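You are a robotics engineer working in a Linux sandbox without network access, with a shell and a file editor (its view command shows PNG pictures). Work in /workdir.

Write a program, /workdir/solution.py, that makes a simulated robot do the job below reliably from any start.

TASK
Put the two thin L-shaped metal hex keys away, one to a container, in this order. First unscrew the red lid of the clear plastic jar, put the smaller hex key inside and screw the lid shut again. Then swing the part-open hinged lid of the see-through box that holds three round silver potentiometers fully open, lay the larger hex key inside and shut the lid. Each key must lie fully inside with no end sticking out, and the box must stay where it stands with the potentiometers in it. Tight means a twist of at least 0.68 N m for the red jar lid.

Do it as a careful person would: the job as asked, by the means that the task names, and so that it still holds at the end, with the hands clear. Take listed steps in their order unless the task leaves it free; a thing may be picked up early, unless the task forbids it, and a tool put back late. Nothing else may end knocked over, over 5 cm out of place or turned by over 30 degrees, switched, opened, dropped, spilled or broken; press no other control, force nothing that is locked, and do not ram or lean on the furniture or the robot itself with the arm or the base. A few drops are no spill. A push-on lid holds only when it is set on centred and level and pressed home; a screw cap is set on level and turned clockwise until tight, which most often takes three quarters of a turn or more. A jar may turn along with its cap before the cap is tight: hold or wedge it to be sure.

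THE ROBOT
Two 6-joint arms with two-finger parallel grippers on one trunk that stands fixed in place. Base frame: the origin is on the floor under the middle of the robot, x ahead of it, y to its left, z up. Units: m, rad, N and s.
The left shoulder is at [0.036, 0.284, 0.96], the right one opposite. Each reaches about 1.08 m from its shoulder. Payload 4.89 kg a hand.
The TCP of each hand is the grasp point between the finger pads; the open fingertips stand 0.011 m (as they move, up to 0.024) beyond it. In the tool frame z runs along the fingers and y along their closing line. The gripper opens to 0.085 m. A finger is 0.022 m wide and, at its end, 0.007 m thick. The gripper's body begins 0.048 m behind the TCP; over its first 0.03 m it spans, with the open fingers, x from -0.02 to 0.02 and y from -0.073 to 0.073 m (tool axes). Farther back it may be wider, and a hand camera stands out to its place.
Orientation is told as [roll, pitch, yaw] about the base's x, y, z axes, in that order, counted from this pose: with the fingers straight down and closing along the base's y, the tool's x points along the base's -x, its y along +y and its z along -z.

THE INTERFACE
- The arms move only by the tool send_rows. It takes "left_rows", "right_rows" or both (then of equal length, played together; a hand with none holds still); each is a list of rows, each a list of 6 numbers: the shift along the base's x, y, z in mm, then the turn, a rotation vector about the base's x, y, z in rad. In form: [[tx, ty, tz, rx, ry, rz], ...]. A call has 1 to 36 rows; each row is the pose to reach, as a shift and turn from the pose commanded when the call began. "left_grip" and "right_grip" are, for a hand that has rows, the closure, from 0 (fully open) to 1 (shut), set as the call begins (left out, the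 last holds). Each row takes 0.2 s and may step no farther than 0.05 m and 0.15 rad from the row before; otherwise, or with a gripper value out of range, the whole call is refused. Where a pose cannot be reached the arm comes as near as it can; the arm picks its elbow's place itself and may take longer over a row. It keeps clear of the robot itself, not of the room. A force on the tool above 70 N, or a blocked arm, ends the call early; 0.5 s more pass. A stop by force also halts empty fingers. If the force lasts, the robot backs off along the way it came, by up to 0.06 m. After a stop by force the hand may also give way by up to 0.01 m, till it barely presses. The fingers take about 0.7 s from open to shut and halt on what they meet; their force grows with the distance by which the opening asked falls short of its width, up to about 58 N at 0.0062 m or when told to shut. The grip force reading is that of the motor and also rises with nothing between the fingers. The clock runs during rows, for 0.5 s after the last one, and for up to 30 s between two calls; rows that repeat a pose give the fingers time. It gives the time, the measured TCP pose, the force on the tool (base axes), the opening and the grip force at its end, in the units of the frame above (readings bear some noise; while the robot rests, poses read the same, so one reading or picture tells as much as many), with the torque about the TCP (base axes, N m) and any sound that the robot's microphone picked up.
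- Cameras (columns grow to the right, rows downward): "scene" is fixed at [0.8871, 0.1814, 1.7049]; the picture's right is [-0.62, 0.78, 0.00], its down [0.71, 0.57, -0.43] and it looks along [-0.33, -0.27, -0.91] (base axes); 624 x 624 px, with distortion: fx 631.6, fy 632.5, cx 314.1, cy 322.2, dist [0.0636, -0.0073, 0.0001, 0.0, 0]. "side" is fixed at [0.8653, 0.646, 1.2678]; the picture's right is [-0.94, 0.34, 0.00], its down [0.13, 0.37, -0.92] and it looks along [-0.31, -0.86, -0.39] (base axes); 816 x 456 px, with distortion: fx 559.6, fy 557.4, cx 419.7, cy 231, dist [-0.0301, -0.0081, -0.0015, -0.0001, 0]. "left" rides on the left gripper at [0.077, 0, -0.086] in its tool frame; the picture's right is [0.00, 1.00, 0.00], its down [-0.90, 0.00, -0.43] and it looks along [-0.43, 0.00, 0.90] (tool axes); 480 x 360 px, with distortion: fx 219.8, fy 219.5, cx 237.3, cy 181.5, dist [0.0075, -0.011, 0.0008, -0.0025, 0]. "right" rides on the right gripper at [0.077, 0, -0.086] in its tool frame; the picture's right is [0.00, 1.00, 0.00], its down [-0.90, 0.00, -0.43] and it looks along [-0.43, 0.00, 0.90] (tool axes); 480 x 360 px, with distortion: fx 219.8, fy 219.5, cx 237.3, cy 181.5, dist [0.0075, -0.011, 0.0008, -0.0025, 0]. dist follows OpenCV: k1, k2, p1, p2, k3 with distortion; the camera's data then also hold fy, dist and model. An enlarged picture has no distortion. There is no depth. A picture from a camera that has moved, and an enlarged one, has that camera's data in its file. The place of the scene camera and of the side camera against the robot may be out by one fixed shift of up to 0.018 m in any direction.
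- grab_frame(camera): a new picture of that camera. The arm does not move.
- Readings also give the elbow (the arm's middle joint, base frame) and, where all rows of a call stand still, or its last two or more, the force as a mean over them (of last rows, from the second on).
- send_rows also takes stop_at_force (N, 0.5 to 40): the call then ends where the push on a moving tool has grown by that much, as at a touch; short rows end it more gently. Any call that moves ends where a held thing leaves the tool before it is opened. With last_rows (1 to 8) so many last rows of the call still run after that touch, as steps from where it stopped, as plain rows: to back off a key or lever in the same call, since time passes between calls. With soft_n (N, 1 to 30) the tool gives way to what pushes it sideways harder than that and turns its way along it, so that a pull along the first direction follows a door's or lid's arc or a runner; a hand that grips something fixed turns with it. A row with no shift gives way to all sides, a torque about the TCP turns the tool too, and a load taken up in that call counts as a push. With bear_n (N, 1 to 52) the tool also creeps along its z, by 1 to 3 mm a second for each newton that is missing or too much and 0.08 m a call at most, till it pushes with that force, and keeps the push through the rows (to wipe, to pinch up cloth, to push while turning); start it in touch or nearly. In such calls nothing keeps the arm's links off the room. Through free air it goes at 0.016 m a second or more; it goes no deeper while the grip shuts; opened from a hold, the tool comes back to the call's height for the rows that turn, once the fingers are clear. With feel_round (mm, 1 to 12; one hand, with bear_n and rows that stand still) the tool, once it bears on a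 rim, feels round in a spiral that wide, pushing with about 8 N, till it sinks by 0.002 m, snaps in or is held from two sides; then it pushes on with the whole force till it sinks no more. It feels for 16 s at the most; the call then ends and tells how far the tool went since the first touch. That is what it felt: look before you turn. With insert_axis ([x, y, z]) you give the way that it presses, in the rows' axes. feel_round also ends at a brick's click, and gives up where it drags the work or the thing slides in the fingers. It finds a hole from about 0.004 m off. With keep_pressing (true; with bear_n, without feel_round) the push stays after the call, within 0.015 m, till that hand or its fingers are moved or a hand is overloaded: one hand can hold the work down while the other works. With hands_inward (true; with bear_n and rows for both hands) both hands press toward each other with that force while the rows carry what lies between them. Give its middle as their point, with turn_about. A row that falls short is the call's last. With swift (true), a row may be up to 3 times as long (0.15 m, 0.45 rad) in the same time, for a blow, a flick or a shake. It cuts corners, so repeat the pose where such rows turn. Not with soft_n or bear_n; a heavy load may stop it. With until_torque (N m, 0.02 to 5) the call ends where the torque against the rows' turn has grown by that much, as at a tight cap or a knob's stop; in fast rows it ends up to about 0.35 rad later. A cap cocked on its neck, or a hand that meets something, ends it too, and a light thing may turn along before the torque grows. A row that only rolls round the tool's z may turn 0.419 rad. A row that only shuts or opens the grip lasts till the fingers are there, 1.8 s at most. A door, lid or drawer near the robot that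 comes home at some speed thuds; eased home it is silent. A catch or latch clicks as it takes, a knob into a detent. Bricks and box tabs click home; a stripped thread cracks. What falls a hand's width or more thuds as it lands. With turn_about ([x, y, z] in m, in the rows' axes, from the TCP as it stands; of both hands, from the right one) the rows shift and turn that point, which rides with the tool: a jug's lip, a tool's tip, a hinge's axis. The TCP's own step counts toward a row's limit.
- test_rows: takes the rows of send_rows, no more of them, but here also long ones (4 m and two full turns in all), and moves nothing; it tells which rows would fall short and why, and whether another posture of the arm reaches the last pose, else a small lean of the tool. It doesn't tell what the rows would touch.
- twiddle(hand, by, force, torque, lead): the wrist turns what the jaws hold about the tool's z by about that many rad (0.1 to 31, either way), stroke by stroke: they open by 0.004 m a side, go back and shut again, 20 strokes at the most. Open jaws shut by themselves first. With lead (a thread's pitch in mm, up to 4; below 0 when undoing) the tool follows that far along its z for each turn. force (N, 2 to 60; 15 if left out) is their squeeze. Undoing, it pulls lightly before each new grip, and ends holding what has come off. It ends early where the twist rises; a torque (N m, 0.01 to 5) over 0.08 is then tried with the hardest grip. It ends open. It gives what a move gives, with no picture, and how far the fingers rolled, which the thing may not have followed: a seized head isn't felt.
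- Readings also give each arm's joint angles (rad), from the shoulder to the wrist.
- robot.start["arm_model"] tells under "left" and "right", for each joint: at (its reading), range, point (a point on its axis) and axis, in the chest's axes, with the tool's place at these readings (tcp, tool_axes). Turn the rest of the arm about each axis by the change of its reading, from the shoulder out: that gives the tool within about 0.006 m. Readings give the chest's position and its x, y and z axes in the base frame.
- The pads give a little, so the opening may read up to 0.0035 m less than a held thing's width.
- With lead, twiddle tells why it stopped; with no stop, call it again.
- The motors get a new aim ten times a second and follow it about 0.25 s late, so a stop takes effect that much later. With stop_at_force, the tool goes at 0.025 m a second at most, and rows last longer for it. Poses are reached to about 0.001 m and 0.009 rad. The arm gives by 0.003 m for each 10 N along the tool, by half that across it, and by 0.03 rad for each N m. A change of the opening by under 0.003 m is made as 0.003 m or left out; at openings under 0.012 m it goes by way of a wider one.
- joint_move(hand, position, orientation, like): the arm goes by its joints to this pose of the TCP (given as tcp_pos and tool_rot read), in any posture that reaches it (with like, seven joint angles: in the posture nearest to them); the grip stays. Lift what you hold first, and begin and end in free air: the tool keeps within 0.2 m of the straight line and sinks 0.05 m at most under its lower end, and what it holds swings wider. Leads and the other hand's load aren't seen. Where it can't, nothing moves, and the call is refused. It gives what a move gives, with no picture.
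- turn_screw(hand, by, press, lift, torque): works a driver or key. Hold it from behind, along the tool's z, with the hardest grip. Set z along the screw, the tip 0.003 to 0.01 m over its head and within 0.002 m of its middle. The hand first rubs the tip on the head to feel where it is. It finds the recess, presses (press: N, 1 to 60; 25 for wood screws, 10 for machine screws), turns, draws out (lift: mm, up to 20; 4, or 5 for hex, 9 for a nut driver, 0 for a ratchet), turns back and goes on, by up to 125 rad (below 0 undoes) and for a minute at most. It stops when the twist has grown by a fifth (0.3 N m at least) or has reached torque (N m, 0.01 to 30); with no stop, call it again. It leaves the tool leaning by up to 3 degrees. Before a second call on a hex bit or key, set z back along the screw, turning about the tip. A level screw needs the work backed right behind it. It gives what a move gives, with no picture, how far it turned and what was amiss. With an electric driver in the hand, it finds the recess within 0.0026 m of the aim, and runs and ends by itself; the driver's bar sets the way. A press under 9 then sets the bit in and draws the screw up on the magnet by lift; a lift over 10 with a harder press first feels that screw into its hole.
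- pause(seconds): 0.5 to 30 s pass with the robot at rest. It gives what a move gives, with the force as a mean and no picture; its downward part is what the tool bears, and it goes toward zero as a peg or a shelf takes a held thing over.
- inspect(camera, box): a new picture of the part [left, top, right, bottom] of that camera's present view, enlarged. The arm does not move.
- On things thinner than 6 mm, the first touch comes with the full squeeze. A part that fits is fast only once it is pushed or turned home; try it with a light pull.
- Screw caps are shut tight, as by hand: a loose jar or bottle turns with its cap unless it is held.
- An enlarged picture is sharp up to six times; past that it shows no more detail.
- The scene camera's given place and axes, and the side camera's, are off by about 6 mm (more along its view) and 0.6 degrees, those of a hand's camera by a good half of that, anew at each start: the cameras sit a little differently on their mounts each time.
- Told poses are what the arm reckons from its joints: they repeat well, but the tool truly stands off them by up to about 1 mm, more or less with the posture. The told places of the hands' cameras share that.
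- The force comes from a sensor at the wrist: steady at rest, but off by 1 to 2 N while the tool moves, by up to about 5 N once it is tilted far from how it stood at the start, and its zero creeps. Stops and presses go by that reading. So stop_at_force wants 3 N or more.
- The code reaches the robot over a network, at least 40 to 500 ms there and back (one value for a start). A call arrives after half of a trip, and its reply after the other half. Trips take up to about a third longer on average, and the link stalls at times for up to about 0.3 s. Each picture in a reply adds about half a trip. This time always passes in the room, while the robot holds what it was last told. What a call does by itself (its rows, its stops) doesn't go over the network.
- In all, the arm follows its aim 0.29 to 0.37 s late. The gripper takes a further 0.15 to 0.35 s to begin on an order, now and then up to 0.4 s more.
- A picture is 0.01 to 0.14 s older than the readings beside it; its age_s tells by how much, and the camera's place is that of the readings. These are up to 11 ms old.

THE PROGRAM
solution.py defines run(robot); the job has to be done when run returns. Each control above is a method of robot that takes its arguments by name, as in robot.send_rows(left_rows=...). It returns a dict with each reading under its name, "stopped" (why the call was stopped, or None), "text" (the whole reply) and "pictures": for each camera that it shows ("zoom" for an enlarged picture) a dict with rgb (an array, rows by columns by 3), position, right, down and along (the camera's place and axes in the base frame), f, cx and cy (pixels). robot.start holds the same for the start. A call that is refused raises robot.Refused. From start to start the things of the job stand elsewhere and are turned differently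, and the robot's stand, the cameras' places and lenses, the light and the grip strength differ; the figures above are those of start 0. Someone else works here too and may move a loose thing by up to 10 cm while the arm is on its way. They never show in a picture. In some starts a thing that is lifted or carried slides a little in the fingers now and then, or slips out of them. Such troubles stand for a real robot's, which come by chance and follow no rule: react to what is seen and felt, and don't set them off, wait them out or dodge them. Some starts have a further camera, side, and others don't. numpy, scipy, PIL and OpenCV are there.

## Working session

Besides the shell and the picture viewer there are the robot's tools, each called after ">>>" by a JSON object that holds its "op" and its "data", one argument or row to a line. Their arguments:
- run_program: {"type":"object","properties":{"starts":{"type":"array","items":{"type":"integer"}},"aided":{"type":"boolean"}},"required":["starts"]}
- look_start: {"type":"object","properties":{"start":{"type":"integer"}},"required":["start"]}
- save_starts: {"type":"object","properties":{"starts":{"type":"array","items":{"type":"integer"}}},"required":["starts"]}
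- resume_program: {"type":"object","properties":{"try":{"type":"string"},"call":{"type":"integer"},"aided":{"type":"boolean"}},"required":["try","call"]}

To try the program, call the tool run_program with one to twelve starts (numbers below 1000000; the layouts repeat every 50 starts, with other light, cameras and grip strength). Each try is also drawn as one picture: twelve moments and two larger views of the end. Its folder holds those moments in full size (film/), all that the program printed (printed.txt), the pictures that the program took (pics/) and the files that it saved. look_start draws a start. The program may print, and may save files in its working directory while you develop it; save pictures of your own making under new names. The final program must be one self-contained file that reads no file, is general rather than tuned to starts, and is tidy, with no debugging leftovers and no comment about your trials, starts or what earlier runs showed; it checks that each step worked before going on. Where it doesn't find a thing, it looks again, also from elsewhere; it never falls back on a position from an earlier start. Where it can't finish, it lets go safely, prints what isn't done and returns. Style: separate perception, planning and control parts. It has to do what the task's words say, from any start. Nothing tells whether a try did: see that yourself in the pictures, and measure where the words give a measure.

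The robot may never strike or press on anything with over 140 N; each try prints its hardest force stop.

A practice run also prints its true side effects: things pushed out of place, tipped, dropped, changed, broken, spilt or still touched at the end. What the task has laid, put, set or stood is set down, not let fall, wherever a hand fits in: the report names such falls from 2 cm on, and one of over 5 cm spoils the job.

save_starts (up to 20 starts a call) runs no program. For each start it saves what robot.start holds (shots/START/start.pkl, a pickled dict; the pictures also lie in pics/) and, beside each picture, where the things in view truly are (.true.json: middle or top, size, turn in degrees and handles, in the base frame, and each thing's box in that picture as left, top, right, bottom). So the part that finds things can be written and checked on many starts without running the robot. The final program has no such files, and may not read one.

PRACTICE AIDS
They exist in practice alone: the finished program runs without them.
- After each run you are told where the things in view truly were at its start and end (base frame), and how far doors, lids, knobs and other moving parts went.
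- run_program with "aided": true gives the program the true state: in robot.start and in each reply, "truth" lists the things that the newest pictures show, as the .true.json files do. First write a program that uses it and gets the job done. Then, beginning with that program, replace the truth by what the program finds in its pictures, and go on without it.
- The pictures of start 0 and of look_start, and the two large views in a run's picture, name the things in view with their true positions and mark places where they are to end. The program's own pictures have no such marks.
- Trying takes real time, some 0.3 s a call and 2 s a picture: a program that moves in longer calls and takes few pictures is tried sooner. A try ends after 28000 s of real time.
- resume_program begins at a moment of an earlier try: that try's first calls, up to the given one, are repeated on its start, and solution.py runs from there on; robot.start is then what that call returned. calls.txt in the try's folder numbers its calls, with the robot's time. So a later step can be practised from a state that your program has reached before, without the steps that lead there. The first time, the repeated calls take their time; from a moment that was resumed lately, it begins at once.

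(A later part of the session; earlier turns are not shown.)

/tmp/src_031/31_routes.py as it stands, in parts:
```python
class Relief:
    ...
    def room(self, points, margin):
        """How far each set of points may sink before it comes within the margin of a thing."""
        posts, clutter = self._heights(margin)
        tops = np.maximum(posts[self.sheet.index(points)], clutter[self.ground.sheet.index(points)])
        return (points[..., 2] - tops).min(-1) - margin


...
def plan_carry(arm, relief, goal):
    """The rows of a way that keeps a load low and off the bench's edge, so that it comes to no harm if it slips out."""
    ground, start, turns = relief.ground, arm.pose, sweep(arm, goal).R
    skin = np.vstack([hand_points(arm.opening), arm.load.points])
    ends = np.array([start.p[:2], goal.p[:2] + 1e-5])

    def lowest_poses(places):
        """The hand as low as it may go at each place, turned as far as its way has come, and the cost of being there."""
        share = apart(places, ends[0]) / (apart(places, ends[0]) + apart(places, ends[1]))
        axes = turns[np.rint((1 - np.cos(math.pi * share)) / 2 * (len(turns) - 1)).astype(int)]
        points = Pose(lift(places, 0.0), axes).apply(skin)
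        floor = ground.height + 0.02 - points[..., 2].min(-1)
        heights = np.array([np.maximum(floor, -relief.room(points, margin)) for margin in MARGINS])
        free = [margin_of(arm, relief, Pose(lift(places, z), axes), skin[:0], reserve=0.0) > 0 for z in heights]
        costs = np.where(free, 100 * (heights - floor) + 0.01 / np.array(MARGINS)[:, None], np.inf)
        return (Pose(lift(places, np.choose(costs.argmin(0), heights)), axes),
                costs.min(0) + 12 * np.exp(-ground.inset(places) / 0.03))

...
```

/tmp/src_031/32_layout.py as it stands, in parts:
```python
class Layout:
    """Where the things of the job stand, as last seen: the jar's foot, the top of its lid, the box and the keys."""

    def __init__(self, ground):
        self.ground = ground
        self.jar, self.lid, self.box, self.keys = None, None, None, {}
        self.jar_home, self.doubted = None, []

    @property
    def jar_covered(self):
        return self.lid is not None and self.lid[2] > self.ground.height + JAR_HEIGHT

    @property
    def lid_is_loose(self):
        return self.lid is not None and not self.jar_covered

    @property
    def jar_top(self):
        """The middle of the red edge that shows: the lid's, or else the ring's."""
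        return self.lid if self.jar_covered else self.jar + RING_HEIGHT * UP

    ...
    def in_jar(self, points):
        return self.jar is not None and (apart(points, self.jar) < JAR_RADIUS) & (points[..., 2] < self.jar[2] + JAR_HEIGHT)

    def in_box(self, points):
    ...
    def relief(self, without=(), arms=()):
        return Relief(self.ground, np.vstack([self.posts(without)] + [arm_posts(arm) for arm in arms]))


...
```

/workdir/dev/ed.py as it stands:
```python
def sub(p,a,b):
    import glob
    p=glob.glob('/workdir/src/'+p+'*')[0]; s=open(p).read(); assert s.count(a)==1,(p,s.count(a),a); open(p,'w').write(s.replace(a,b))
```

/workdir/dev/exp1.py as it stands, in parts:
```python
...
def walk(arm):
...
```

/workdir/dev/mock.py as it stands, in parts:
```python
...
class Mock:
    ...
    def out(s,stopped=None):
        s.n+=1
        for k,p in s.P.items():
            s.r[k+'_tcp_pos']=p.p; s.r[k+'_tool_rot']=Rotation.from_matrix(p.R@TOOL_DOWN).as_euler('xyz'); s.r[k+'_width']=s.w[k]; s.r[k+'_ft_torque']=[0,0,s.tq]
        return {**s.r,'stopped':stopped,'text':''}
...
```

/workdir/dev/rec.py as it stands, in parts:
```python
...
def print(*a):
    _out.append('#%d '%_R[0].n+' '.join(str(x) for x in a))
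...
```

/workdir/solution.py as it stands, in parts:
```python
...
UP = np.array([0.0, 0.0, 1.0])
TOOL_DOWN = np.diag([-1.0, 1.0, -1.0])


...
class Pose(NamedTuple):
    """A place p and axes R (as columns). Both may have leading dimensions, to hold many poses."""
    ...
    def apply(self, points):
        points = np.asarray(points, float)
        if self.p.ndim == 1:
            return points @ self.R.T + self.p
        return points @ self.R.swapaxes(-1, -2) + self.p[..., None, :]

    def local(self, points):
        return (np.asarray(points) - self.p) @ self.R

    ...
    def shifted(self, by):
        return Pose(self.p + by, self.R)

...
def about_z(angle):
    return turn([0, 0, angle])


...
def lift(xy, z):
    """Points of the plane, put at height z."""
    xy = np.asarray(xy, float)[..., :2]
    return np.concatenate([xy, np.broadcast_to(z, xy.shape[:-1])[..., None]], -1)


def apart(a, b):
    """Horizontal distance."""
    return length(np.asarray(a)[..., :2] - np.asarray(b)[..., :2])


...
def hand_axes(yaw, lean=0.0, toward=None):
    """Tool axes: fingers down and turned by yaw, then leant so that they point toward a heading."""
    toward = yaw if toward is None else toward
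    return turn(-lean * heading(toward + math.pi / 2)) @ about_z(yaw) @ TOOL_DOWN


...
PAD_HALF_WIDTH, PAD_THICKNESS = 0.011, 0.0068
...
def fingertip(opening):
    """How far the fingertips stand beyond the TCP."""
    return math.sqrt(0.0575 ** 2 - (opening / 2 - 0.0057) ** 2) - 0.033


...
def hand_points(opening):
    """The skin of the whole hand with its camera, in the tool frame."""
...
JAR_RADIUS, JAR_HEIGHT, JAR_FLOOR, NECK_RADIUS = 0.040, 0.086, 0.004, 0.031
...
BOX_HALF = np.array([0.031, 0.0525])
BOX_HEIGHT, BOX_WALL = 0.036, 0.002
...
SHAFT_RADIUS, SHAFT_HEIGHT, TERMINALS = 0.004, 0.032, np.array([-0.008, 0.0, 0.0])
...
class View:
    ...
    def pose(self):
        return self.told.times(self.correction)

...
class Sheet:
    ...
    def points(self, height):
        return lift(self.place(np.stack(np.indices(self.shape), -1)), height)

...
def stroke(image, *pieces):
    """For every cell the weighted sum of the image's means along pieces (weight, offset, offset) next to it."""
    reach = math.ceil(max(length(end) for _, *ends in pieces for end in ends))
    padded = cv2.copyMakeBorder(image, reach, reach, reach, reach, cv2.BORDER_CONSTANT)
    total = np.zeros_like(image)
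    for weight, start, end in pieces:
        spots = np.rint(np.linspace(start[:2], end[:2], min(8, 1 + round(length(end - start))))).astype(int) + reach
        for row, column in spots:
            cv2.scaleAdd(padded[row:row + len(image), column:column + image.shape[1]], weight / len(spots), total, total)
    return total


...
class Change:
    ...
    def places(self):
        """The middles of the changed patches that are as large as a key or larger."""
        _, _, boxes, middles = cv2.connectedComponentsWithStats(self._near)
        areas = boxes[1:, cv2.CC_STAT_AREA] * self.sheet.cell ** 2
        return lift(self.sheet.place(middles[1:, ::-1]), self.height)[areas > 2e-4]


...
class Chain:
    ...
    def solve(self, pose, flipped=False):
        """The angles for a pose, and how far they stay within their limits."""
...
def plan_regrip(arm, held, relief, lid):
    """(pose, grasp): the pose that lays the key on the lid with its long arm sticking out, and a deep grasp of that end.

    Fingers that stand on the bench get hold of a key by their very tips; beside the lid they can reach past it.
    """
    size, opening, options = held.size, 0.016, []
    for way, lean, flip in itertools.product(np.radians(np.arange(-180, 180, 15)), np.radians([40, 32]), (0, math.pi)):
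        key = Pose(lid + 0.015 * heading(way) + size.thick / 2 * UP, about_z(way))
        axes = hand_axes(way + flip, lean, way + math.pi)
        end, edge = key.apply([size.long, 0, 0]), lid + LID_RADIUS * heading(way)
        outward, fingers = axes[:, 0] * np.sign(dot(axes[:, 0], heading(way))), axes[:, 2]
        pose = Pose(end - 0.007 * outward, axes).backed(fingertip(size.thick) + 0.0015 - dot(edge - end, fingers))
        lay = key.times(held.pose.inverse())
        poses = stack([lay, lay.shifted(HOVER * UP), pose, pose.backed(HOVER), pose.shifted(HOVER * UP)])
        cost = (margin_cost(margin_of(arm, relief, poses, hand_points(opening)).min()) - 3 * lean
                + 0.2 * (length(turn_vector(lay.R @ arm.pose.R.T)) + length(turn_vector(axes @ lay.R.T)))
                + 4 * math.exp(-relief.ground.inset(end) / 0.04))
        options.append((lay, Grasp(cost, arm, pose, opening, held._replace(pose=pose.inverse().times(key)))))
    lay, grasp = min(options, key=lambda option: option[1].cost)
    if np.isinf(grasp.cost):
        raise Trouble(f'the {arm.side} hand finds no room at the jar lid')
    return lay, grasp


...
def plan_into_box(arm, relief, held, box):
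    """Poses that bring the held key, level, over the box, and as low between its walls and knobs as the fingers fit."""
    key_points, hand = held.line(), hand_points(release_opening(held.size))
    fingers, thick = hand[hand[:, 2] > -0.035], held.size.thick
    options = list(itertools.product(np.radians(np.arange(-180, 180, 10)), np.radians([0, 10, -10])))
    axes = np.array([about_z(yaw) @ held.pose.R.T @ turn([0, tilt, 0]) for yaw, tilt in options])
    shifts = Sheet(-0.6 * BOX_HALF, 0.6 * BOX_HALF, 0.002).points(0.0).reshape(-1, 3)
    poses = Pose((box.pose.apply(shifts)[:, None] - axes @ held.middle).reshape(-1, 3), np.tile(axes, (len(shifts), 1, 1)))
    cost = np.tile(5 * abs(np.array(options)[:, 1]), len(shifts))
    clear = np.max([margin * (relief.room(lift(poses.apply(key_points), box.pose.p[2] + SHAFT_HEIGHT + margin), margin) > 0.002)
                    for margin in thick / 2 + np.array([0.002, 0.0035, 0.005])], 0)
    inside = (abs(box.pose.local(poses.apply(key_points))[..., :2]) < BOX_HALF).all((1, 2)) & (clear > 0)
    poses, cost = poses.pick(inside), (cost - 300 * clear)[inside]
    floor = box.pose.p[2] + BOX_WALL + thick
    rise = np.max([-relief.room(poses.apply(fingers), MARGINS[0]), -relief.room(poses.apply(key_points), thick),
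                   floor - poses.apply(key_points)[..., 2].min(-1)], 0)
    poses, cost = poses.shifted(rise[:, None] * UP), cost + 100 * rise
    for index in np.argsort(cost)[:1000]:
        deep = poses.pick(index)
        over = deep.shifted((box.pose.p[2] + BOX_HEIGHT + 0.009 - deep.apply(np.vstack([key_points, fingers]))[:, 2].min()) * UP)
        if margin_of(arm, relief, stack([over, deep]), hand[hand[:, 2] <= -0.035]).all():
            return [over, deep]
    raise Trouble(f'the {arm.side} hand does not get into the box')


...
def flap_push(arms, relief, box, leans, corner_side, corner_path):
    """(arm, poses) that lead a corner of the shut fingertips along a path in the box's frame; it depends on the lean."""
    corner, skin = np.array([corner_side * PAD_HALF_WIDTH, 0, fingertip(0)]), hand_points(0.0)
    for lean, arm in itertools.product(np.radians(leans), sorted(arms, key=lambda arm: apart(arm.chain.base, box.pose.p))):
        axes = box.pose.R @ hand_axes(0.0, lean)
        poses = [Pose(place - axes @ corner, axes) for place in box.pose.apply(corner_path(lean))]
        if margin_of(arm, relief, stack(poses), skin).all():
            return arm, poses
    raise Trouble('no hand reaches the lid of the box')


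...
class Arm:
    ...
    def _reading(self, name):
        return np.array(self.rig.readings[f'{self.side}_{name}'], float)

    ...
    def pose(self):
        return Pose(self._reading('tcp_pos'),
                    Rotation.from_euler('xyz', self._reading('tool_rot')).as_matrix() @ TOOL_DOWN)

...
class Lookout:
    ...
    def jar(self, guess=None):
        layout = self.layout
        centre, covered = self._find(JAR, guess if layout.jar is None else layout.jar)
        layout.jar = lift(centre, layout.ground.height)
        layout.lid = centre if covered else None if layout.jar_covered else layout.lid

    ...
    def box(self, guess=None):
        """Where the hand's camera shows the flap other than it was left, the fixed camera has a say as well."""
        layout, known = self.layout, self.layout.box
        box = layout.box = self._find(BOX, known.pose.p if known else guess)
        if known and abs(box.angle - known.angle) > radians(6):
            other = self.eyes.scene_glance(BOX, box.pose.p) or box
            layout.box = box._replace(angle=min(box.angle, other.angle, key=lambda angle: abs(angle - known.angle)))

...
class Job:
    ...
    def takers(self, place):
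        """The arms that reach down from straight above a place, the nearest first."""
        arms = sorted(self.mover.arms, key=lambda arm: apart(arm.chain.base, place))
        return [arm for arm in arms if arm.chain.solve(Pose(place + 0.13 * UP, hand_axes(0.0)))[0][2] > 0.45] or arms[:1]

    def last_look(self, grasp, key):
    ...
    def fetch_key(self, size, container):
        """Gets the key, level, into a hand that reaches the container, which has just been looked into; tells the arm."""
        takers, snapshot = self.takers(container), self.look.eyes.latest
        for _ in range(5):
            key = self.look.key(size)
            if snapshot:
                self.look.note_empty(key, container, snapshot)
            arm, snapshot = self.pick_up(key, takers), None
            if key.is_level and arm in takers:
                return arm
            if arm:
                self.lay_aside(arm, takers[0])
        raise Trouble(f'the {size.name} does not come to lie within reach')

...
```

```bash
cd /workdir && python dev/build.py && awk 'length>120{print FILENAME": "FNR": "length}' src/*.py; python -m pyflakes solution.py 2>&1 | head; python - <<'EOF'
import ast,re,collections
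s=open('/workdir/solution.py').read(); t=ast.parse(s); words=collections.Counter(re.findall(r'\w+',s))
for n in ast.walk(t):
    if isinstance(n,(ast.FunctionDef,ast.ClassDef)) and words[n.name]<2: print('unused',n.name)
    if isinstance(n,ast.Name) and isinstance(n.ctx,ast.Store) and words[n.id]<2: print('unused var',n.id)
    if isinstance(n,ast.Attribute) and isinstance(n.ctx,ast.Store) and words[n.attr]<2: print('unused attr',n.attr)
    if isinstance(n,ast.FunctionDef):
        used={x.id for x in ast.walk(n) if isinstance(x,ast.Name) and isinstance(x.ctx,ast.Load)}
        st={x.id for x in ast.walk(n) if isinstance(x,ast.Name) and isinstance(x.ctx,ast.Store)}
        for a in [a.arg for a in n.args.args]+list(st):
            if a not in used and a not in('self','_','cls'): print('unused in',n.name,a)
for a in ('force','rest','first_views'): print(a,len(re.findall(r'\.'+a+r'\b',s)))
EOF
cat src/21_survey.py src/24_jar.py src/25_box.py src/30_chain.py
```

```text
2539 lines
src/23_keys.py: 13: 121
src/31_routes.py: 127: 121
src/32_layout.py: 31: 124
src/33_keyplans.py: 130: 121
src/33_keyplans.py: 186: 123
src/33_keyplans.py: 188: 128
src/33_keyplans.py: 198: 129
src/34_lidplans.py: 78: 121
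src/34_lidplans.py: 80: 123
src/60_job.py: 134: 121
src/60_job.py: 141: 122
src/60_job.py: 200: 122
python3.13: No module named pyflakes
unused in measure layout
force 0
rest 2
first_views 3
# ======================================================================================
# Perception: the bench, and where the cameras truly sit
# ======================================================================================

WORK_AREA = (0.45, -0.6), (1.25, 0.55)


def grain(view, sheet, height):
    """The fine pattern of a level plane as the view shows it, and where it shows it."""
    colours, shown = view.sample(sheet.points(height))
    grey = np.log(colours.mean(-1) + 10)
    shown = cv2.erode(np.uint8(shown), np.ones((7, 7))) > 0
    return np.tanh(40 * (cv2.GaussianBlur(grey, (0, 0), 0.8) - cv2.GaussianBlur(grey, (0, 0), 2.5))) * shown, shown


def guess_bench_height(first, second):
    """The height of the level plane on which two views agree best."""
    sheet = Sheet(*WORK_AREA, 0.004)
    heights = np.arange(0.6, min(first.pose.p[2], second.pose.p[2]) - 0.15, 0.005)
    agreement = [np.mean(np.sign(grain(first, sheet, z)[0] * grain(second, sheet, z)[0])) for z in heights]
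    return heights[np.argmax(agreement)]


def peak(scores):
    """The highest place of a table of scores, finer than its cells; None if it lies on the border."""
    row, column = np.unravel_index(scores.argmax(), scores.shape)
    if not (0 < row < scores.shape[0] - 1 and 0 < column < scores.shape[1] - 1):
        return None
    lines = np.array([scores[row - 1:row + 2, column], scores[row, column - 1:column + 2]])
    return [row, column] + (lines[:, 0] - lines[:, 2]) / (2 * (lines @ [1, -2, 1]) - 1e-9)


def matching_pixels(view, reference, height, search):
    """Pixels of two views that show the same patches of the bench."""
    sheet, half = Sheet(*WORK_AREA, 0.0015), 16
    (pattern, shown), (known, _) = grain(view, sheet, height), grain(reference, sheet, height)
    wide, pairs = half + round(search / sheet.cell), []
    for row, column in itertools.product(*(range(wide, size - wide, 20) for size in sheet.shape)):
        patch = np.s_[row - half:row + half + 1, column - half:column + half + 1]
        if shown[patch].all():
            scores = cv2.matchTemplate(known[row - wide:row + wide + 1, column - wide:column + wide + 1],
                                       pattern[patch], cv2.TM_CCOEFF_NORMED)
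            best = peak(scores)
            if best is not None and scores.max() > 0.55 and (scores > scores.max() - 0.15).sum() < 20:
                pairs.append([(row, column), (row, column) + best - (wide - half)])
    points = lift(sheet.place(np.reshape(pairs, (-1, 2, 2))), height)
    return view.project(points[:, 0]), reference.project(points[:, 1])


def calibrate(views, reference, height):
    """Corrects the cameras so that all views agree on the bench; gives the corrections and its height.

    The unknowns are each camera's shift and turn on its mount, and a small drift of each arm's reckoning.
    """
    cameras = sorted({view.camera for view in views}) + [reference.camera]
    spread = np.repeat([[0.003, 0.006, 0.0007]] * (len(cameras) - 1) + [[0.02, 0.015, 0.0]], 3, axis=1)

    def adopt(values):
        errors = dict(zip(cameras, values[1:].reshape(spread.shape) * spread))
        corrections = {camera: Pose(error[:3], turn(error[3:6])) for camera, error in errors.items()}
        for view in (*views, reference):
            view.correction = corrections[view.camera]
        return corrections, height + 0.01 * values[0], [errors[view.camera][6:] for view in views]

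    def gaps(values, matches):
        _, bench, drifts = adopt(values)
        return 1000 * np.vstack([(view.locate(own, bench - drift[2]) + drift - reference.locate(known, bench))[:, :2]
                                 for view, drift, (own, known) in zip(views, drifts, matches)])

    values = np.zeros(1 + spread.size)
    for search, tolerance in ((0.05, 2.0), (0.009, 0.7)):
        bench = adopt(values)[1]
        matches = [matching_pixels(view, reference, bench, search) for view in views]
        if sum(len(own) for own, _ in matches) < 40:
            raise Trouble('the cameras show too little of the bench in common')
        for _ in range(6):
            weights = 0.5 / np.hypot(1, length(gaps(values, matches)) / tolerance)[:, None]
            values = optimize.least_squares(lambda trial: np.r_[(weights * gaps(trial, matches)).ravel(), trial[1:]],
                                            values, method='lm').x
    return adopt(values)[:2]

# ======================================================================================
# Perception: the jar and its lid
# ======================================================================================

def redness(colours):
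    """From 0 for wood, orange and grey to 1 for red and pink."""
    red, green, blue = np.moveaxis(colours, -1, 0)
    return np.clip(((red - green - 1.5 * np.maximum(green - blue, 0)) / (red + 30) - 0.06) / 0.14, 0, 1)


def around(image, radius):
    """For every cell the image's mean on a circle about it."""
    return stroke(image, *((1 / 24, spot, spot) for spot in circle(0 * UP, radius, 24)))


def find_red_round(view, sheet, height, filled):
    """(score, centre) for the best match to the lid (filled) or to the ring under the open jar's neck."""
    colours, shown = view.sample(sheet.points(height))
    red = redness(colours) * shown
    middle = around(red, RING_RADIUS / 2 / sheet.cell)
    scores = (around(cv2.dilate(red, disc(0.002 / sheet.cell)), (RING_RADIUS - 0.002) / sheet.cell)
              - around(red, (RING_RADIUS + 0.005) / sheet.cell) - (1 - middle if filled else middle))
    scores = cv2.GaussianBlur(scores, (0, 0), 0.001 / sheet.cell)
    return scores.max(), lift(sheet.place(np.unravel_index(scores.argmax(), scores.shape)), height)


def fit_red_edge(view, centre):
    """The exact centre and the radius of the outer edge of the lid or ring; the sides that show are left out."""
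    ways, radii = circle(0 * UP, 1, 90), RING_RADIUS + np.arange(-0.007, 0.007, 0.0002)
    for _ in range(2):
        colours, shown = view.sample(centre + radii[:, None] * ways[:, None])
        shade = ndimage.gaussian_filter1d((colours[..., 0] - colours[..., 1]) / (colours[..., 0] + 30), 1.5, order=1)
        edge = shade.argmin(1)
        good = shown.all(1) & (redness(colours).max(1) > 0.5) & (ways @ (view.pose.p - centre) < RING_RADIUS - 0.003)
        if good.sum() < 30:
            return None
        points = (centre + radii[edge, None] * ways)[good]
        fit = optimize.least_squares(lambda values: apart(points, values) - values[2], [*centre[:2], RING_RADIUS],
                                     loss='cauchy', f_scale=0.0004, x_scale=0.001)
        centre = lift(fit.x, centre[2])
    return (centre, fit.x[2]) if np.median(abs(fit.fun)) < 0.0006 else None


def still_there(view, top):
    """Does the view show the red edge of the lid or ring about that place? None if it is too much hidden to tell."""
    radii = RING_RADIUS + np.linspace(-0.005, 0.002, 8)
    colours, shown = view.sample(top + radii[:, None] * circle(0 * UP, 1)[:, None])
    shown = shown.all(1)
    return None if shown.mean() < 0.4 else bool(np.mean(redness(colours)[shown].max(1) > 0.5) > 0.75)
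# ======================================================================================
# Perception: the parts box
# ======================================================================================

def pot_scores(view, sheet, bench):
    """For every cell: does the round edge of a potentiometer's top run about it?"""
    colours, shown = view.sample(sheet.points(bench + POT_HEIGHT))
    logs = cv2.GaussianBlur(np.log(colours + 20), (0, 0), 0.0005 / sheet.cell)
    slopes = np.stack(np.gradient(logs, axis=(0, 1)), -1) * (0.001 / sheet.cell * shown[..., None, None])
    scores = 0
    for way in circle(0 * UP, 1, 24):
        outward, sideways = (abs(slopes @ np.float32(axis[:2])).max(-1) for axis in (way, np.cross(way, UP)))
        spot = way * POT_RADIUS / sheet.cell
        scores += stroke((outward - sideways) / (outward + sideways + 0.04), (1 / 24, spot, spot))
    return scores


def find_pot_row(view, sheet, bench):
    """(score, pose) for the best row of three potentiometers; it runs along the pose's y."""
    scores = cv2.dilate(pot_scores(view, sheet, bench), disc(0.0012 / sheet.cell))
    best = -np.inf, None
    for yaw in np.radians(np.arange(-90, 90, 3)):
        step = heading(yaw + math.pi / 2) * POT_PITCH / sheet.cell
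        three = np.array([scores, stroke(scores, (1, step, step)), stroke(scores, (1, -step, -step))])
        row = (three.min(0) + three.mean(0)) / 2
        if row.max() > best[0]:
            best = row.max(), Pose(lift(sheet.place(np.unravel_index(row.argmax(), row.shape)), bench), about_z(yaw))
    return best


def box_faces(angle):
    """(tint, corners in the box's frame) of its floor, the two skins of its walls, its flap and the flap's tab."""
    faces = []
    for inset in (0.0, BOX_WALL):
        floor = lift((BOX_HALF - inset) * np.array([(-1, -1), (1, -1), (1, 1), (-1, 1)]), inset)
        faces += [(0.25, floor)] + [(0.5, np.vstack([ends, lift(ends[::-1], BOX_HEIGHT)]))
                                    for ends in np.stack([floor, np.roll(floor, 1, 0)], 1)]
    for near, far, half in ((0, FLAP_LENGTH, BOX_HALF[1]), (FLAP_LENGTH - 0.002, FLAP_LENGTH + FLAP_TAB, TAB_HALF)):
        faces.append((1.0, np.array([flap_point(angle, radius) + (0, side * half, 0)
                                     for radius, side in ((near, -1), (near, 1), (far, 1), (far, -1))])))
    return faces


class Tint:
    """The faint green that each layer of the box's plastic adds to a picture."""
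    SURROUND, BORDER = (71, 71), (35, 35)

    def __init__(self, view, ground):
        self.view, self.scale = view, 200 / view.size.min()
        backdrop = view.locate(np.stack(np.indices(view.open.shape)[::-1], -1), ground.height + 0.01)
        usable = np.float32((view.open > 0) & (view.rgb.max(-1) < 250) & (view.rgb.min(-1) > 20)
                            & (ground.clutter(0.004)[ground.sheet.index(backdrop)] == 0))
        colours, self.weight = (cv2.resize(image, None, fx=self.scale, fy=self.scale, interpolation=cv2.INTER_AREA)
                                for image in (np.float32(view.rgb), usable))
        green = np.log(colours + 5) @ np.float32([-0.59, 1, -0.41])
        green -= np.median(green)
        self.weight = self.weight ** 4 / (1 + ((green - 0.02) / 0.05) ** 8)
        self.detail = self._detail(green)

    def _detail(self, image):
        usual = cv2.blur(image * self.weight, self.SURROUND) / (cv2.blur(self.weight, self.SURROUND) + 1e-3)
        return (image - usual) * self.weight

    def likeness(self, pose, angle):
        """How well a box that stands so explains the picture, up to 1."""
        layers = np.zeros(self.weight.shape, np.float32)
        for tint, face in box_faces(angle):
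            corners = np.int32(16 * ((self.view.project(pose.apply(face)) + 0.5) * self.scale - 0.5))
            layers += cv2.fillConvexPoly(np.zeros(layers.shape, np.uint8), corners, 255 * tint, cv2.LINE_AA, 4)
        near = cv2.blur(layers, self.BORDER) > 1
        model, seen = self._detail(layers)[near], self.detail[near]
        return float(model @ seen / (length(model) * length(seen) + 1e-9))


def fit_box(view, row, ground):
    """(likeness, box) out of a close view and the pose of its row of potentiometers."""
    tint = Tint(view, ground)

    def placed(values):
        """Shift in mm, turn and flap angle in degrees."""
        return row.times(Pose(lift(values / 1000, 0.0), about_z(radians(values[2])))), radians(values[3])

    def misfit(values):
        return -tint.likeness(*placed(values))

    places = [(-1000 * POT_OFFSET, 0, 0), (1000 * POT_OFFSET, 0, 180)]
    for _ in range(2):
        guess = min((np.r_[place, angle] for place in places for angle in np.arange(0, 125, 2.5)), key=misfit)
        simplex = guess + np.vstack([np.zeros(4), np.diag([1.5, 1.5, 1.5, 3])])
        fit = optimize.minimize(misfit, guess, method='Nelder-Mead',
                                options={'initial_simplex': simplex, 'xatol': 0.1, 'fatol': 1e-3})
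        places = [fit.x[:3]]
    pose, angle = placed(fit.x)
    pots = pose.local(row.apply(np.outer([-1, 0, 1], [0, POT_PITCH, 0])))
    return -fit.fun, Box(pose, np.clip(angle, 0, FLAP_OPEN), pots)
# ======================================================================================
# Planning: reach, clearance and routes
# ======================================================================================

class Chain:
    """Kinematics of one arm in closed form.

    Its angles are pan, three pitches, wrist swing and roll. The wrist is either in its usual posture
    or flipped, which keeps it high when the fingers point sideways.
    """
    LEAST_BEND, MOST_SWING, MOST_ROLL = 0.17, 1.25, 3.03

    def __init__(self, model, chest):
        real = [index for index, axis in enumerate(model['axis']) if length(axis) > 0]
        points, axes = np.array(model['point'])[real] + chest, np.array(model['axis'])[real]
        tool = Pose(np.array(model['tcp']) + chest, np.array(model['tool_axes']).T)
        self.base = points[0]
        self.upper, self.fore = (length(np.cross(points[i + 1] - points[i], axes[1])) for i in (1, 2))
        self.offset = dot(points[4] - points[0], axes[1])
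        self.link = abs(dot(points[5] - points[4], axes[4]))
        self.hand = length(np.cross(tool.p - points[4], axes[4]))
        self._real, self._readings, self._angles = real, np.array(model['at']), self.solve(tool)[0]
        self._signs = np.sign(dot(axes, [UP, *[axes[1]] * 3, heading(self._angles[0]), tool.R[:, 2]]))

    def solve(self, pose, flipped=False):
        """The angles for a pose, and how far they stay within their limits."""
        fingers = pose.R[..., 2]
        wrist = pose.p - self.hand * fingers - self.base
        pan = bearing(wrist) - np.arcsin(np.clip(self.offset / apart(wrist, 0 * UP), -1, 1))
        ahead, aside = heading(pan), heading(pan + math.pi / 2)
        link = unit(np.cross(fingers, aside)) * (-1 if flipped else 1)
        out, high = dot(wrist - self.link * link, ahead), (wrist - self.link * link)[..., 2]
        bend = np.arccos(np.clip((out ** 2 + high ** 2 - self.upper ** 2 - self.fore ** 2)
                                 / (2 * self.upper * self.fore), -1, 1))
        pitch = np.arctan2(out, high) - np.arctan2(self.fore * np.sin(bend), self.upper + self.fore * np.cos(bend))
        nod = np.arctan2(dot(link, ahead), link[..., 2]) % math.tau - pitch - bend
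        swing = np.arcsin(dot(fingers, aside))
        roll = np.arctan2(-dot(pose.R[..., 0], np.cross(fingers, link)), -dot(pose.R[..., 0], link))
        angles = np.stack([pan, pitch, bend, nod, math.pi - swing if flipped else swing, roll], -1)
        return angles, np.min([bend - self.LEAST_BEND, self.MOST_SWING - abs(swing), self.MOST_ROLL - abs(roll)], 0)

    def place(self, angles):
        """The tool's poses for rows of angles, and the centres of balls that cover the arm."""
        pan, pitch, bend, nod, swing, roll = (angles[..., [i]] for i in range(6))
        ahead, aside = heading(pan[..., 0]), heading(pan[..., 0] + math.pi / 2)
        upper, fore, link = (np.sin(a) * ahead + np.cos(a) * UP for a in (pitch, pitch + bend, pitch + bend + nod))
        fingers = np.cos(swing) * np.cross(aside, link) + np.sin(swing) * aside
        x_axis = -np.cos(roll) * link - np.sin(roll) * np.cross(fingers, link)
        elbow = self.base + self.upper * upper
        fore_end = elbow + self.fore * fore
        wrist = fore_end + self.offset * aside + self.link * link
        balls = [elbow + share * self.fore * fore for share in (0, 0.25, 0.5, 0.75, 1)]
        balls += [fore_end + share * self.offset * aside for share in (0.5, 1)]
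        balls += [wrist + share * self.link * link for share in (-1.3, -0.5)]
        balls += [wrist + depth * fingers for depth in (-0.03, 0.02, 0.07)]
        tool = Pose(wrist + self.hand * fingers, np.stack([x_axis, np.cross(fingers, x_axis), fingers], -1))
        return tool, np.stack(balls, -2)

    def readings(self, angles):
        """The robot's own joint readings for these angles."""
        readings = self._readings.copy()
        readings[self._real] += self._signs * (angles - self._angles)
        readings[-2:] = wrap(readings[-2:])
        return readings
```

```bash
cd /workdir && cat > /tmp/e4.py <<'EOF'
exec(open('/workdir/dev/ed.py').read())
sub('23','''            cv2.scaleAdd(padded[row:row + len(image), column:column + image.shape[1]], weight / len(spots), total, total)
''','''            shifted = padded[row:row + image.shape[0], column:column + image.shape[1]]
            cv2.scaleAdd(shifted, weight / len(spots), total, total)
''')
sub('31','''"""The rows of a way that keeps a load low and off the bench's edge, so that it comes to no harm if it slips out."""''','''"""The rows of a way that keeps a load low and off the bench's edge, where it comes to no harm if it slips."""''')
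sub('31','''"""The hand as low as it may go at each place, turned as far as its way has come, and the cost of being there."""''','''"""The hand as low as it may go at each place, turned as far as its way has come, and what that costs."""''')
sub('32','''        return self.jar is not None and (apart(points, self.jar) < JAR_RADIUS) & (points[..., 2] < self.jar[2] + JAR_HEIGHT)
''','''        under_rim = points[..., 2] < self.ground.height + JAR_HEIGHT
        return self.jar is not None and (apart(points, self.jar) < JAR_RADIUS) & under_rim
''')
sub('33','''"""(pose, grasp): the pose that lays the key on the lid with its long arm sticking out, and a deep grasp of that end.''','''"""(pose, grasp): the pose that lays the key on the lid with its long arm sticking out, and a grasp of that end.''')
sub('33','''    poses = Pose((box.pose.apply(shifts)[:, None] - axes @ held.middle).reshape(-1, 3), np.tile(axes, (len(shifts), 1, 1)))
    cost = np.tile(5 * abs(np.array(options)[:, 1]), len(shifts))
    clear = np.max([margin * (relief.room(lift(poses.apply(key_points), box.pose.p[2] + SHAFT_HEIGHT + margin), margin) > 0.002)
                    for margin in thick / 2 + np.array([0.002, 0.0035, 0.005])], 0)
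    inside = (abs(box.pose.local(poses.apply(key_points))[..., :2]) < BOX_HALF).all((1, 2)) & (clear > 0)
''','''    places = box.pose.apply(shifts)[:, None] - axes @ held.middle
    poses = Pose(places.reshape(-1, 3), np.tile(axes, (len(shifts), 1, 1)))
    cost, lines = np.tile(5 * abs(np.array(options)[:, 1]), len(shifts)), poses.apply(key_points)
    clear = np.max([margin * (relief.room(lift(lines, box.pose.p[2] + SHAFT_HEIGHT + margin), margin) > 0.002)
                    for margin in thick / 2 + np.array([0.002, 0.0035, 0.005])], 0)
    inside = (abs(box.pose.local(lines)[..., :2]) < BOX_HALF).all((1, 2)) & (clear > 0)
''')
sub('33','''        over = deep.shifted((box.pose.p[2] + BOX_HEIGHT + 0.009 - deep.apply(np.vstack([key_points, fingers]))[:, 2].min()) * UP)
''','''        lowest = deep.apply(np.vstack([key_points, fingers]))[:, 2].min()
        over = deep.shifted((box.pose.p[2] + BOX_HEIGHT + 0.009 - lowest) * UP)
''')
sub('34','''"""(arm, poses) that lead a corner of the shut fingertips along a path in the box's frame; it depends on the lean."""
    corner, skin = np.array([corner_side * PAD_HALF_WIDTH, 0, fingertip(0)]), hand_points(0.0)
    for lean, arm in itertools.product(np.radians(leans), sorted(arms, key=lambda arm: apart(arm.chain.base, box.pose.p))):
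''','''"""(arm, poses) that lead a corner of the shut fingertips along the path, in the box's frame, for their lean."""
    corner, skin = np.array([corner_side * PAD_HALF_WIDTH, 0, fingertip(0)]), hand_points(0.0)
    nearest_first = sorted(arms, key=lambda arm: apart(arm.chain.base, box.pose.p))
    for lean, arm in itertools.product(np.radians(leans), nearest_first):
''')
sub('60','''        return [arm for arm in arms if arm.chain.solve(Pose(place + 0.13 * UP, hand_axes(0.0)))[0][2] > 0.45] or arms[:1]
''','''        above = Pose(place + 0.13 * UP, hand_axes(0.0))
        return [arm for arm in arms if arm.chain.solve(above)[0][2] > 0.45] or arms[:1]
''')
sub('60','''"""Gets the key, level, into a hand that reaches the container, which has just been looked into; tells the arm."""''','''"""Gets the key, level, into a hand that reaches the container just looked into, and tells the arm."""''')
sub('40','''    @property
    def force(self):
        return self._reading('force')

''','')
sub('10','''TOOL_DOWN
''' if False else '''@ about_z(yaw) @ TOOL_DOWN
''','''@ about_z(yaw) @ TOOL_DOWN
''')
EOF
python /tmp/e4.py && python dev/build.py && awk 'length>120{print FNR": "length}' solution.py; head -12 src/22_ground.py; head -5 src/31_routes.py src/32_layout.py src/41_mover.py; grep -n "^# [A-Z]" solution.py; SLIP=0.3 MOVE=1 dev/mk.sh 27 28 29 30 31 32 33 34 35 36 37 38 39 40 41 42 43 44 45 46 47 48 49 | cut -c1-230 | grep -v " 2  \['MOVED [0-9]* \[[^]]*\]'\] $"
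```

```text
2541 lines
def disc(radius):
    reach = math.ceil(radius)
    return np.uint8(np.hypot(*np.ogrid[-reach:reach + 1, -reach:reach + 1]) <= radius + 0.3)


class Stereo:
    """The surface that two views taken side by side along y show, by its parallax against the bench."""

    def __init__(self, pair, height):
        first, second = sorted(pair, key=lambda view: view.pose.p[1])
        self.eye, self.height = first.pose.p, height
        self.sheet = Sheet(np.array(WORK_AREA[0]) - (0, 0.35), np.array(WORK_AREA[1]) + 0.3, 0.002)
==> src/31_routes.py <==
class Relief:
    """How high things stand on the bench: the surveyed clutter, and posts (x, y, top, radius) for all else."""
    CELL = 0.001

    def __init__(self, ground, posts):

==> src/32_layout.py <==
class Layout:
    """Where the things of the job stand, as last seen: the jar's foot, the top of its lid, the box and the keys."""

    def __init__(self, ground):
        self.ground = ground

==> src/41_mover.py <==
class Mover:
    """Takes the hands about on free ways, one at a time: the other is parked, unless it holds the jar."""

    def __init__(self, rig, layout):
        self.arms, self.layout = list(rig.arms.values()), layout
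20:# Geometry
147:# Shapes of the gripper and of the things of the job
192:# The box's frame stands on the bench under its middle; x points to the hinge, y runs along the hinge.
263:# Perception: cameras
342:# Perception: the bench, and where the cameras truly sit
504:# Perception: the hex keys
701:# Perception: the jar and its lid
752:# Perception: the parts box
849:# Perception: what to look for
851:# A sight spots its thing roughly in a wide view, as a list of (score, place on the bench), and
944:# Planning: reach, clearance and routes
1040:# Where a hand is to work its joints keep this far from their limits; on the way there they may use it up.
1043:# What hangs high over the sides of the bench is not surveyed, so there the arms keep under this height.
1284:# Planning: taking a key and letting it go
1489:# Planning: the jar's lid and the box's flap
1597:# Control
1780:# Control: work in contact
1914:# Looking: perception and control together
2184:# The job
27 255 calls 103 pics 2439 rows 24s 2  ['MOVED 19 [ 0.863 -0.071  0.86 ]', '"open the jar": the hands find no room at the jar.', 'MOVED back', '"put the small key into the jar": the small hex key was not set down.'] 
29 207 calls 63 pics 1885 rows 20s 2   
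35 222 calls 83 pics 2112 rows 18s 2  ['MOVED 27 [ 0.77  -0.172  0.86 ]', '"open the jar": the jar has been moved.'] 
37 235 calls 89 pics 2153 rows 20s 2  ['MOVED 32 [ 0.894 -0.131  0.86 ]', '"open the jar": the left hand did not get hold of the jar.', '"open the jar": the hands find no room at the jar.', 'MOVED back'] 
39 166 calls 55 pics 1559 rows 46s 1  ['MOVED 98 [ 0.82  -0.108  0.86 ]', '"screw the jar shut": no free way for the right arm to [ 0.45 -0.45  1.2 ].', 'Trouble in freeing the hands: no free way for the right arm to [ 0.45 -0.45 
41 206 calls 71 pics 1906 rows 16s 2  ['MOVED 79 [ 0.876 -0.102  0.86 ]', "BUMP 79 -0.066 ['achieve', 'stow_small_key', 'lay_down', 'go', '_travel']", '"put the small key into the jar": the jar has been moved.', '"screw the jar sh
45 279 calls 121 pics 2508 rows 23s 2  ['MOVED 93 [ 0.697 -0.266  0.86 ]', 'MOVED back'] 
47 237 calls 78 pics 2245 rows 18s 2  ['MOVED 26 [ 0.733 -0.18   0.86 ]', '"open the jar": the jar has been moved.'] 
28 279 calls 108 pics 2530 rows 24s 2  ['MOVED 76 [ 0.927 -0.245  0.86 ]', '"put the small key into the jar": the right hand does not get into the jar.', 'MOVED back'] 
30 182 calls 54 pics 1702 rows 13s 2  ['MOVED 29 [ 0.877 -0.127  0.86 ]', '"open the jar": the jar is not where it was.'] 
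34 192 calls 60 pics 1769 rows 15s 2  ['MOVED 25 [ 0.808 -0.027  0.86 ]', '"open the jar": the jar has been moved.', '"open the jar": the hands find no room at the jar.', 'MOVED back'] 
38 220 calls 78 pics 1896 rows 19s 2  ['MOVED 61 [ 0.84  -0.279  0.86 ]', '"screw the jar shut": the hands find no room at the jar.', 'MOVED back'] 
40 250 calls 98 pics 2282 rows 20s 2  ['MOVED 64 [ 0.901 -0.144  0.86 ]', '"put the small key into the jar": the right hand does not get into the jar.', 'MOVED back'] 
42 217 calls 79 pics 1947 rows 19s 2  ['MOVED 26 [ 0.939 -0.139  0.86 ]', '"open the jar": the hands find no room at the jar.', 'MOVED back'] 
44 250 calls 101 pics 2317 rows 21s 2  ['MOVED 76 [ 0.71  -0.201  0.86 ]', "BUMP 76 -0.066 ['achieve', 'stow_small_key', 'lay_down', 'go', '_travel']", "BUMP 78 -0.0 ['run', 'run', 'achieve', 'recover', 'free_hand']", 'MOVED back'
48 197 calls 64 pics 1807 rows 14s 2  ['MOVED 30 [ 0.748 -0.205  0.86 ]', "BUMP 30 -0.045 ['achieve', 'open_jar', 'hold_jar', 'go', '_travel']", '"open the jar": the jar is not where it was.'] 
```

```bash
cd /workdir && V=1 SLIP=0.3 MOVE=1 python dev/mock.py 39 2>&1 | cut -c1-190 | sed -n '/^95 /,$p' | head -70
```

```text
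95 right 3 [ 746. -255.  909.] 0  ['run', 'run', 'achieve', 'recover', 'free_hand', 'rest']
96 right 6 [ 746. -255.  949.] 0  ['run', 'achieve', 'recover', 'free_hand', 'move', 'follow']
97 right 18 [ 806. -234.  987.] 0  ['_level', 'finds', '_face', 'go', '_travel', 'follow']
MOVED 98 [ 0.82  -0.108  0.86 ]
98 right 20 [ 450. -450. 1200.] 0  ['_change', 'changes_since', 'scene_views', 'park', '_travel', 'follow']
find 0.0 [ 0.743 -0.256  0.861] True
99 right 19 [ 833. -303. 1003.] 0  ['finds_near', 'finds', '_face', 'go', '_travel', 'follow']
100 right 9 [ 851. -160. 1074.] 0  ['finds_near', 'finds', '_face', 'go', '_travel', 'follow']
101 right 6 [ 850.  -96. 1074.] 0  ['finds_near', 'finds', '_face', 'go', '_travel', 'follow']
102 right 10 [ 802. -242.  987.] 0  ['_level', 'finds', '_face', 'go', '_travel', 'follow']
103 right 20 [ 450. -450. 1200.] 0  ['fetch_key', 'note_empty', 'scene_views', 'park', '_travel', 'follow']
104 right 1 [ 450. -450. 1200.] 20  ['stow_small_key', 'fetch_key', 'pick_up', 'pinch', 'last_look', 'set_opening']
105 right 24 [ 739. -260.  942.] 20  ['pick_up', 'pinch', 'last_look', 'go', '_travel', 'follow']
106 right 2 [ 739. -260.  934.] 20  ['pick_up', 'pinch', 'last_look', 'go', '_travel', 'follow']
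hover look 0.0 3.33
107 right 5 [ 739. -260.  909.] 20  ['pick_up', 'pinch', 'hover', 'go', '_travel', 'follow']
108 right 5 [ 739. -260.  891.] 20  ['pick_up', 'pinch', 'set_tips_down', 'come_down', 'move', 'follow']
109 right 8 [ 739. -260.  884.] 20 touch ['fetch_key', 'pick_up', 'pinch', 'set_tips_down', 'touch_down', 'nudge']
110 right 2 [ 739. -260.  885.] 20  ['stow_small_key', 'fetch_key', 'pick_up', 'pinch', 'set_tips_down', 'nudge']
111 right 1 [ 739. -260.  885.] 3  ['stow_small_key', 'fetch_key', 'pick_up', 'pinch', 'grip_key', 'set_opening']
112 right 6 [ 739. -260.  910.] 3  ['stow_small_key', 'fetch_key', 'pick_up', 'pinch', 'lift_off', 'nudge']
113 right 13 [ 774. -345.  917.] 3  ['achieve', 'stow_small_key', 'lay_down', 'go', '_travel', 'follow']
114 right 3 [ 774. -345.  909.] 3  ['achieve', 'stow_small_key', 'lay_down', 'set_down', 'move', 'follow']
115 right 9 [ 774. -345.  902.] 3 touch ['achieve', 'stow_small_key', 'lay_down', 'set_down', 'touch_down', 'nudge']
116 right 1 [ 774. -345.  902.] 20  ['run', 'achieve', 'stow_small_key', 'lay_down', 'set_down', 'set_opening']
117 right 5 [ 774. -345.  937.] 20  ['run', 'run', 'achieve', 'stow_small_key', 'lay_down', 'nudge']
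118 right 1 [ 774. -345.  937.] 16  ['<module>', 'run', 'run', 'achieve', 'stow_small_key', 'set_opening']
119 right 12 [ 774. -385.  914.] 16  ['run', 'achieve', 'stow_small_key', 'go', '_travel', 'follow']
120 right 8 [ 774. -369.  895.] 16  ['run', 'achieve', 'stow_small_key', 'take_by_the_end', 'move', 'follow']
121 right 1 [ 774. -369.  895.] 3  ['run', 'achieve', 'stow_small_key', 'take_by_the_end', 'grip_key', 'set_opening']
122 right 6 [ 774. -369.  920.] 3  ['run', 'achieve', 'stow_small_key', 'take_by_the_end', 'lift_off', 'nudge']
123 right 24 [ 814. -193.  957.] 3  ['run', 'achieve', 'stow_small_key', 'go', '_travel', 'follow']
124 right 12 [ 811. -116. 1001.] 3  ['run', 'achieve', 'stow_small_key', 'go', '_travel', 'follow']
125 right 15 [ 811. -116.  945.] 3  ['run', 'achieve', 'stow_small_key', 'let_in', 'move', 'follow']
126 right 7 [ 820. -108.  928.] 3  ['run', 'achieve', 'stow_small_key', 'let_in', 'move', 'follow']
127 right 1 [ 820. -108.  928.] 9  ['run', 'run', 'achieve', 'stow_small_key', 'let_in', 'set_opening']
128 right 10 [ 811. -116. 1011.] 9  ['run', 'achieve', 'stow_small_key', 'let_in', 'move', 'follow']
129 right 24 [ 850.  -96. 1074.] 9  ['key_is_in', 'change_in_container', 'change_since', 'go', '_travel', 'follow']
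130 right 1 [ 850.  -96. 1074.] 0  ['achieve', 'small_key_is_stowed', 'key_is_in', 'change_in_container', 'change_since', 'set_opening']
changed 400
Done: put the small key into the jar.
131 right 23 [ 450. -450. 1200.] 0  ['hold_jar', 'flip', '_change_posture', 'park', '_travel', 'follow']
133 left 1 [ 643. -125. 1116.] 85  ['run', 'run', 'achieve', 'shut_jar', 'hold_jar', 'set_opening']
134 left 11 [ 749. -115.  917.] 85  ['achieve', 'shut_jar', 'hold_jar', 'go', '_travel', 'follow']
holder sees [ 0.  0. 69.]
135 left 2 [ 749. -115.  917.] 85  ['run', 'achieve', 'shut_jar', 'hold_jar', 'move', 'follow']
136 left 16 [ 816. -109.  899.] 85  ['run', 'achieve', 'shut_jar', 'hold_jar', 'move', 'follow']
137 left 1 [ 816. -109.  899.] 80  ['run', 'achieve', 'shut_jar', 'hold_jar', 'grip_across', 'set_opening']
138 right 23 [ 850.  -96. 1074.] 0  ['finds_near', 'finds', '_face', 'go', '_travel', 'follow']
139 right 11 [ 833. -303. 1003.] 0  ['finds_near', 'finds', '_face', 'go', '_travel', 'follow']
140 right 1 [ 833. -303. 1003.] 85  ['run', 'achieve', 'shut_jar', 'take_lid', 'reach_for', 'set_opening']
141 right 12 [ 774. -312.  913.] 85  ['shut_jar', 'take_lid', 'reach_for', 'go', '_travel', 'follow']
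142 right 7 [ 774. -312.  878.] 85  ['shut_jar', 'take_lid', 'reach_for', 'come_down', 'move', 'follow']
143 right 1 [ 774. -312.  878.] 73  ['run', 'achieve', 'shut_jar', 'take_lid', 'grip_across', 'set_opening']
144 right 6 [ 774. -312.  903.] 73  ['run', 'achieve', 'shut_jar', 'take_lid', 'lift_off', 'nudge']
145 right 24 [ 844. -150.  972.] 73  ['run', 'achieve', 'shut_jar', 'go', '_travel', 'follow']
146 right 8 [ 820. -108.  976.] 73  ['run', 'achieve', 'shut_jar', 'go', '_travel', 'follow']
147 right 17 [ 820. -108.  952.] 73 touch ['run', 'achieve', 'shut_jar', 'seat_lid', 'touch_down', 'nudge']
148 right 1 [ 820. -108.  952.] 85  ['run', 'run', 'achieve', 'shut_jar', 'screw_on', 'set_opening']
149 right 2 [ 820. -108.  952.] 85  ['run', 'run', 'achieve', 'shut_jar', 'screw_on', 'follow']
150 right 1 [ 820. -108.  952.] 73  ['run', 'achieve', 'shut_jar', 'screw_on', 'grip_across', 'set_opening']
151 right 18 [ 820. -108.  951.] 73  ['run', 'run', 'achieve', 'shut_jar', 'screw_on', 'nudge']
152 right 1 [ 820. -108.  951.] 85  ['run', 'run', 'achieve', 'shut_jar', 'screw_on', 'set_opening']
153 right 13 [ 820. -108.  951.] 85  ['run', 'run', 'achieve', 'shut_jar', 'screw_on', 'follow']
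154 right 1 [ 820. -108.  951.] 73  ['run', 'achieve', 'shut_jar', 'screw_on', 'grip_across', 'set_opening']
155 right 18 [ 820. -108.  950.] 73  ['run', 'run', 'achieve', 'shut_jar', 'screw_on', 'nudge']
156 right 1 [ 820. -108.  950.] 85  ['run', 'run', 'achieve', 'shut_jar', 'screw_on', 'set_opening']
157 right 13 [ 820. -108.  950.] 85  ['run', 'run', 'achieve', 'shut_jar', 'screw_on', 'follow']
158 right 1 [ 820. -108.  950.] 73  ['run', 'achieve', 'shut_jar', 'screw_on', 'grip_across', 'set_opening']
159 right 18 [ 820. -108.  950.] 73 tight ['run', 'run', 'achieve', 'shut_jar', 'screw_on', 'nudge']
```

```bash
cd /workdir && V=1 SLIP=0.3 MOVE=1 python dev/mock.py 39 2>&1 | cut -c1-190 | sed -n '/^160 /,$p' | head -16; V=1 SLIP=0.3 MOVE=1 python dev/mock.py 39 2>&1 | grep -a "^132\|^133\|^134" | cut -c1-100
```

```text
160 right 1 [ 820. -108.  950.] 85  ['run', 'run', 'achieve', 'shut_jar', 'tighten', 'set_opening']
161 right 3 [ 820. -108.  950.] 85  ['run', 'run', 'achieve', 'shut_jar', 'tighten', 'rest']
162 right 1 [ 820. -108.  950.] 73  ['run', 'achieve', 'shut_jar', 'tighten', 'grip_across', 'set_opening']
163 right 2 [ 820. -108.  950.] 73  ['run', 'run', 'achieve', 'shut_jar', 'tighten', 'nudge']
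164 right 1 [ 820. -108.  950.] 85  ['<module>', 'run', 'run', 'achieve', 'shut_jar', 'set_opening']
165 right 5 [ 820. -108.  990.] 85  ['<module>', 'run', 'run', 'achieve', 'shut_jar', 'nudge']
Trouble with "screw the jar shut": no free way for the right arm to [ 0.45 -0.45  1.2 ].
Trouble in freeing the hands: no free way for the right arm to [ 0.45 -0.45  1.2 ].
Trouble in freeing the hands: no free way for the right arm to [ 0.45 -0.45  1.2 ].
Trouble in freeing the hands: no free way for the right arm to [ 0.45 -0.45  1.2 ].
Trouble with "screw the jar shut": no free way for the right arm to [ 0.85  -0.096  1.074].
Trouble in freeing the hands: no free way for the right arm to [ 0.45 -0.45  1.2 ].
Trouble in freeing the hands: no free way for the right arm to [ 0.45 -0.45  1.2 ].
Trouble in freeing the hands: no free way for the right arm to [ 0.45 -0.45  1.2 ].
Trouble with "screw the jar shut": no free way for the right arm to [ 0.85  -0.096  1.074].
Trouble in freeing the hands: no free way for the right arm to [ 0.45 -0.45  1.2 ].
133 left 1 [ 643. -125. 1116.] 85  ['run', 'run', 'achieve', 'shut_jar', 'hold_jar', 'set_opening']
134 left 11 [ 749. -115.  917.] 85  ['achieve', 'shut_jar', 'hold_jar', 'go', '_travel', 'follow']
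```

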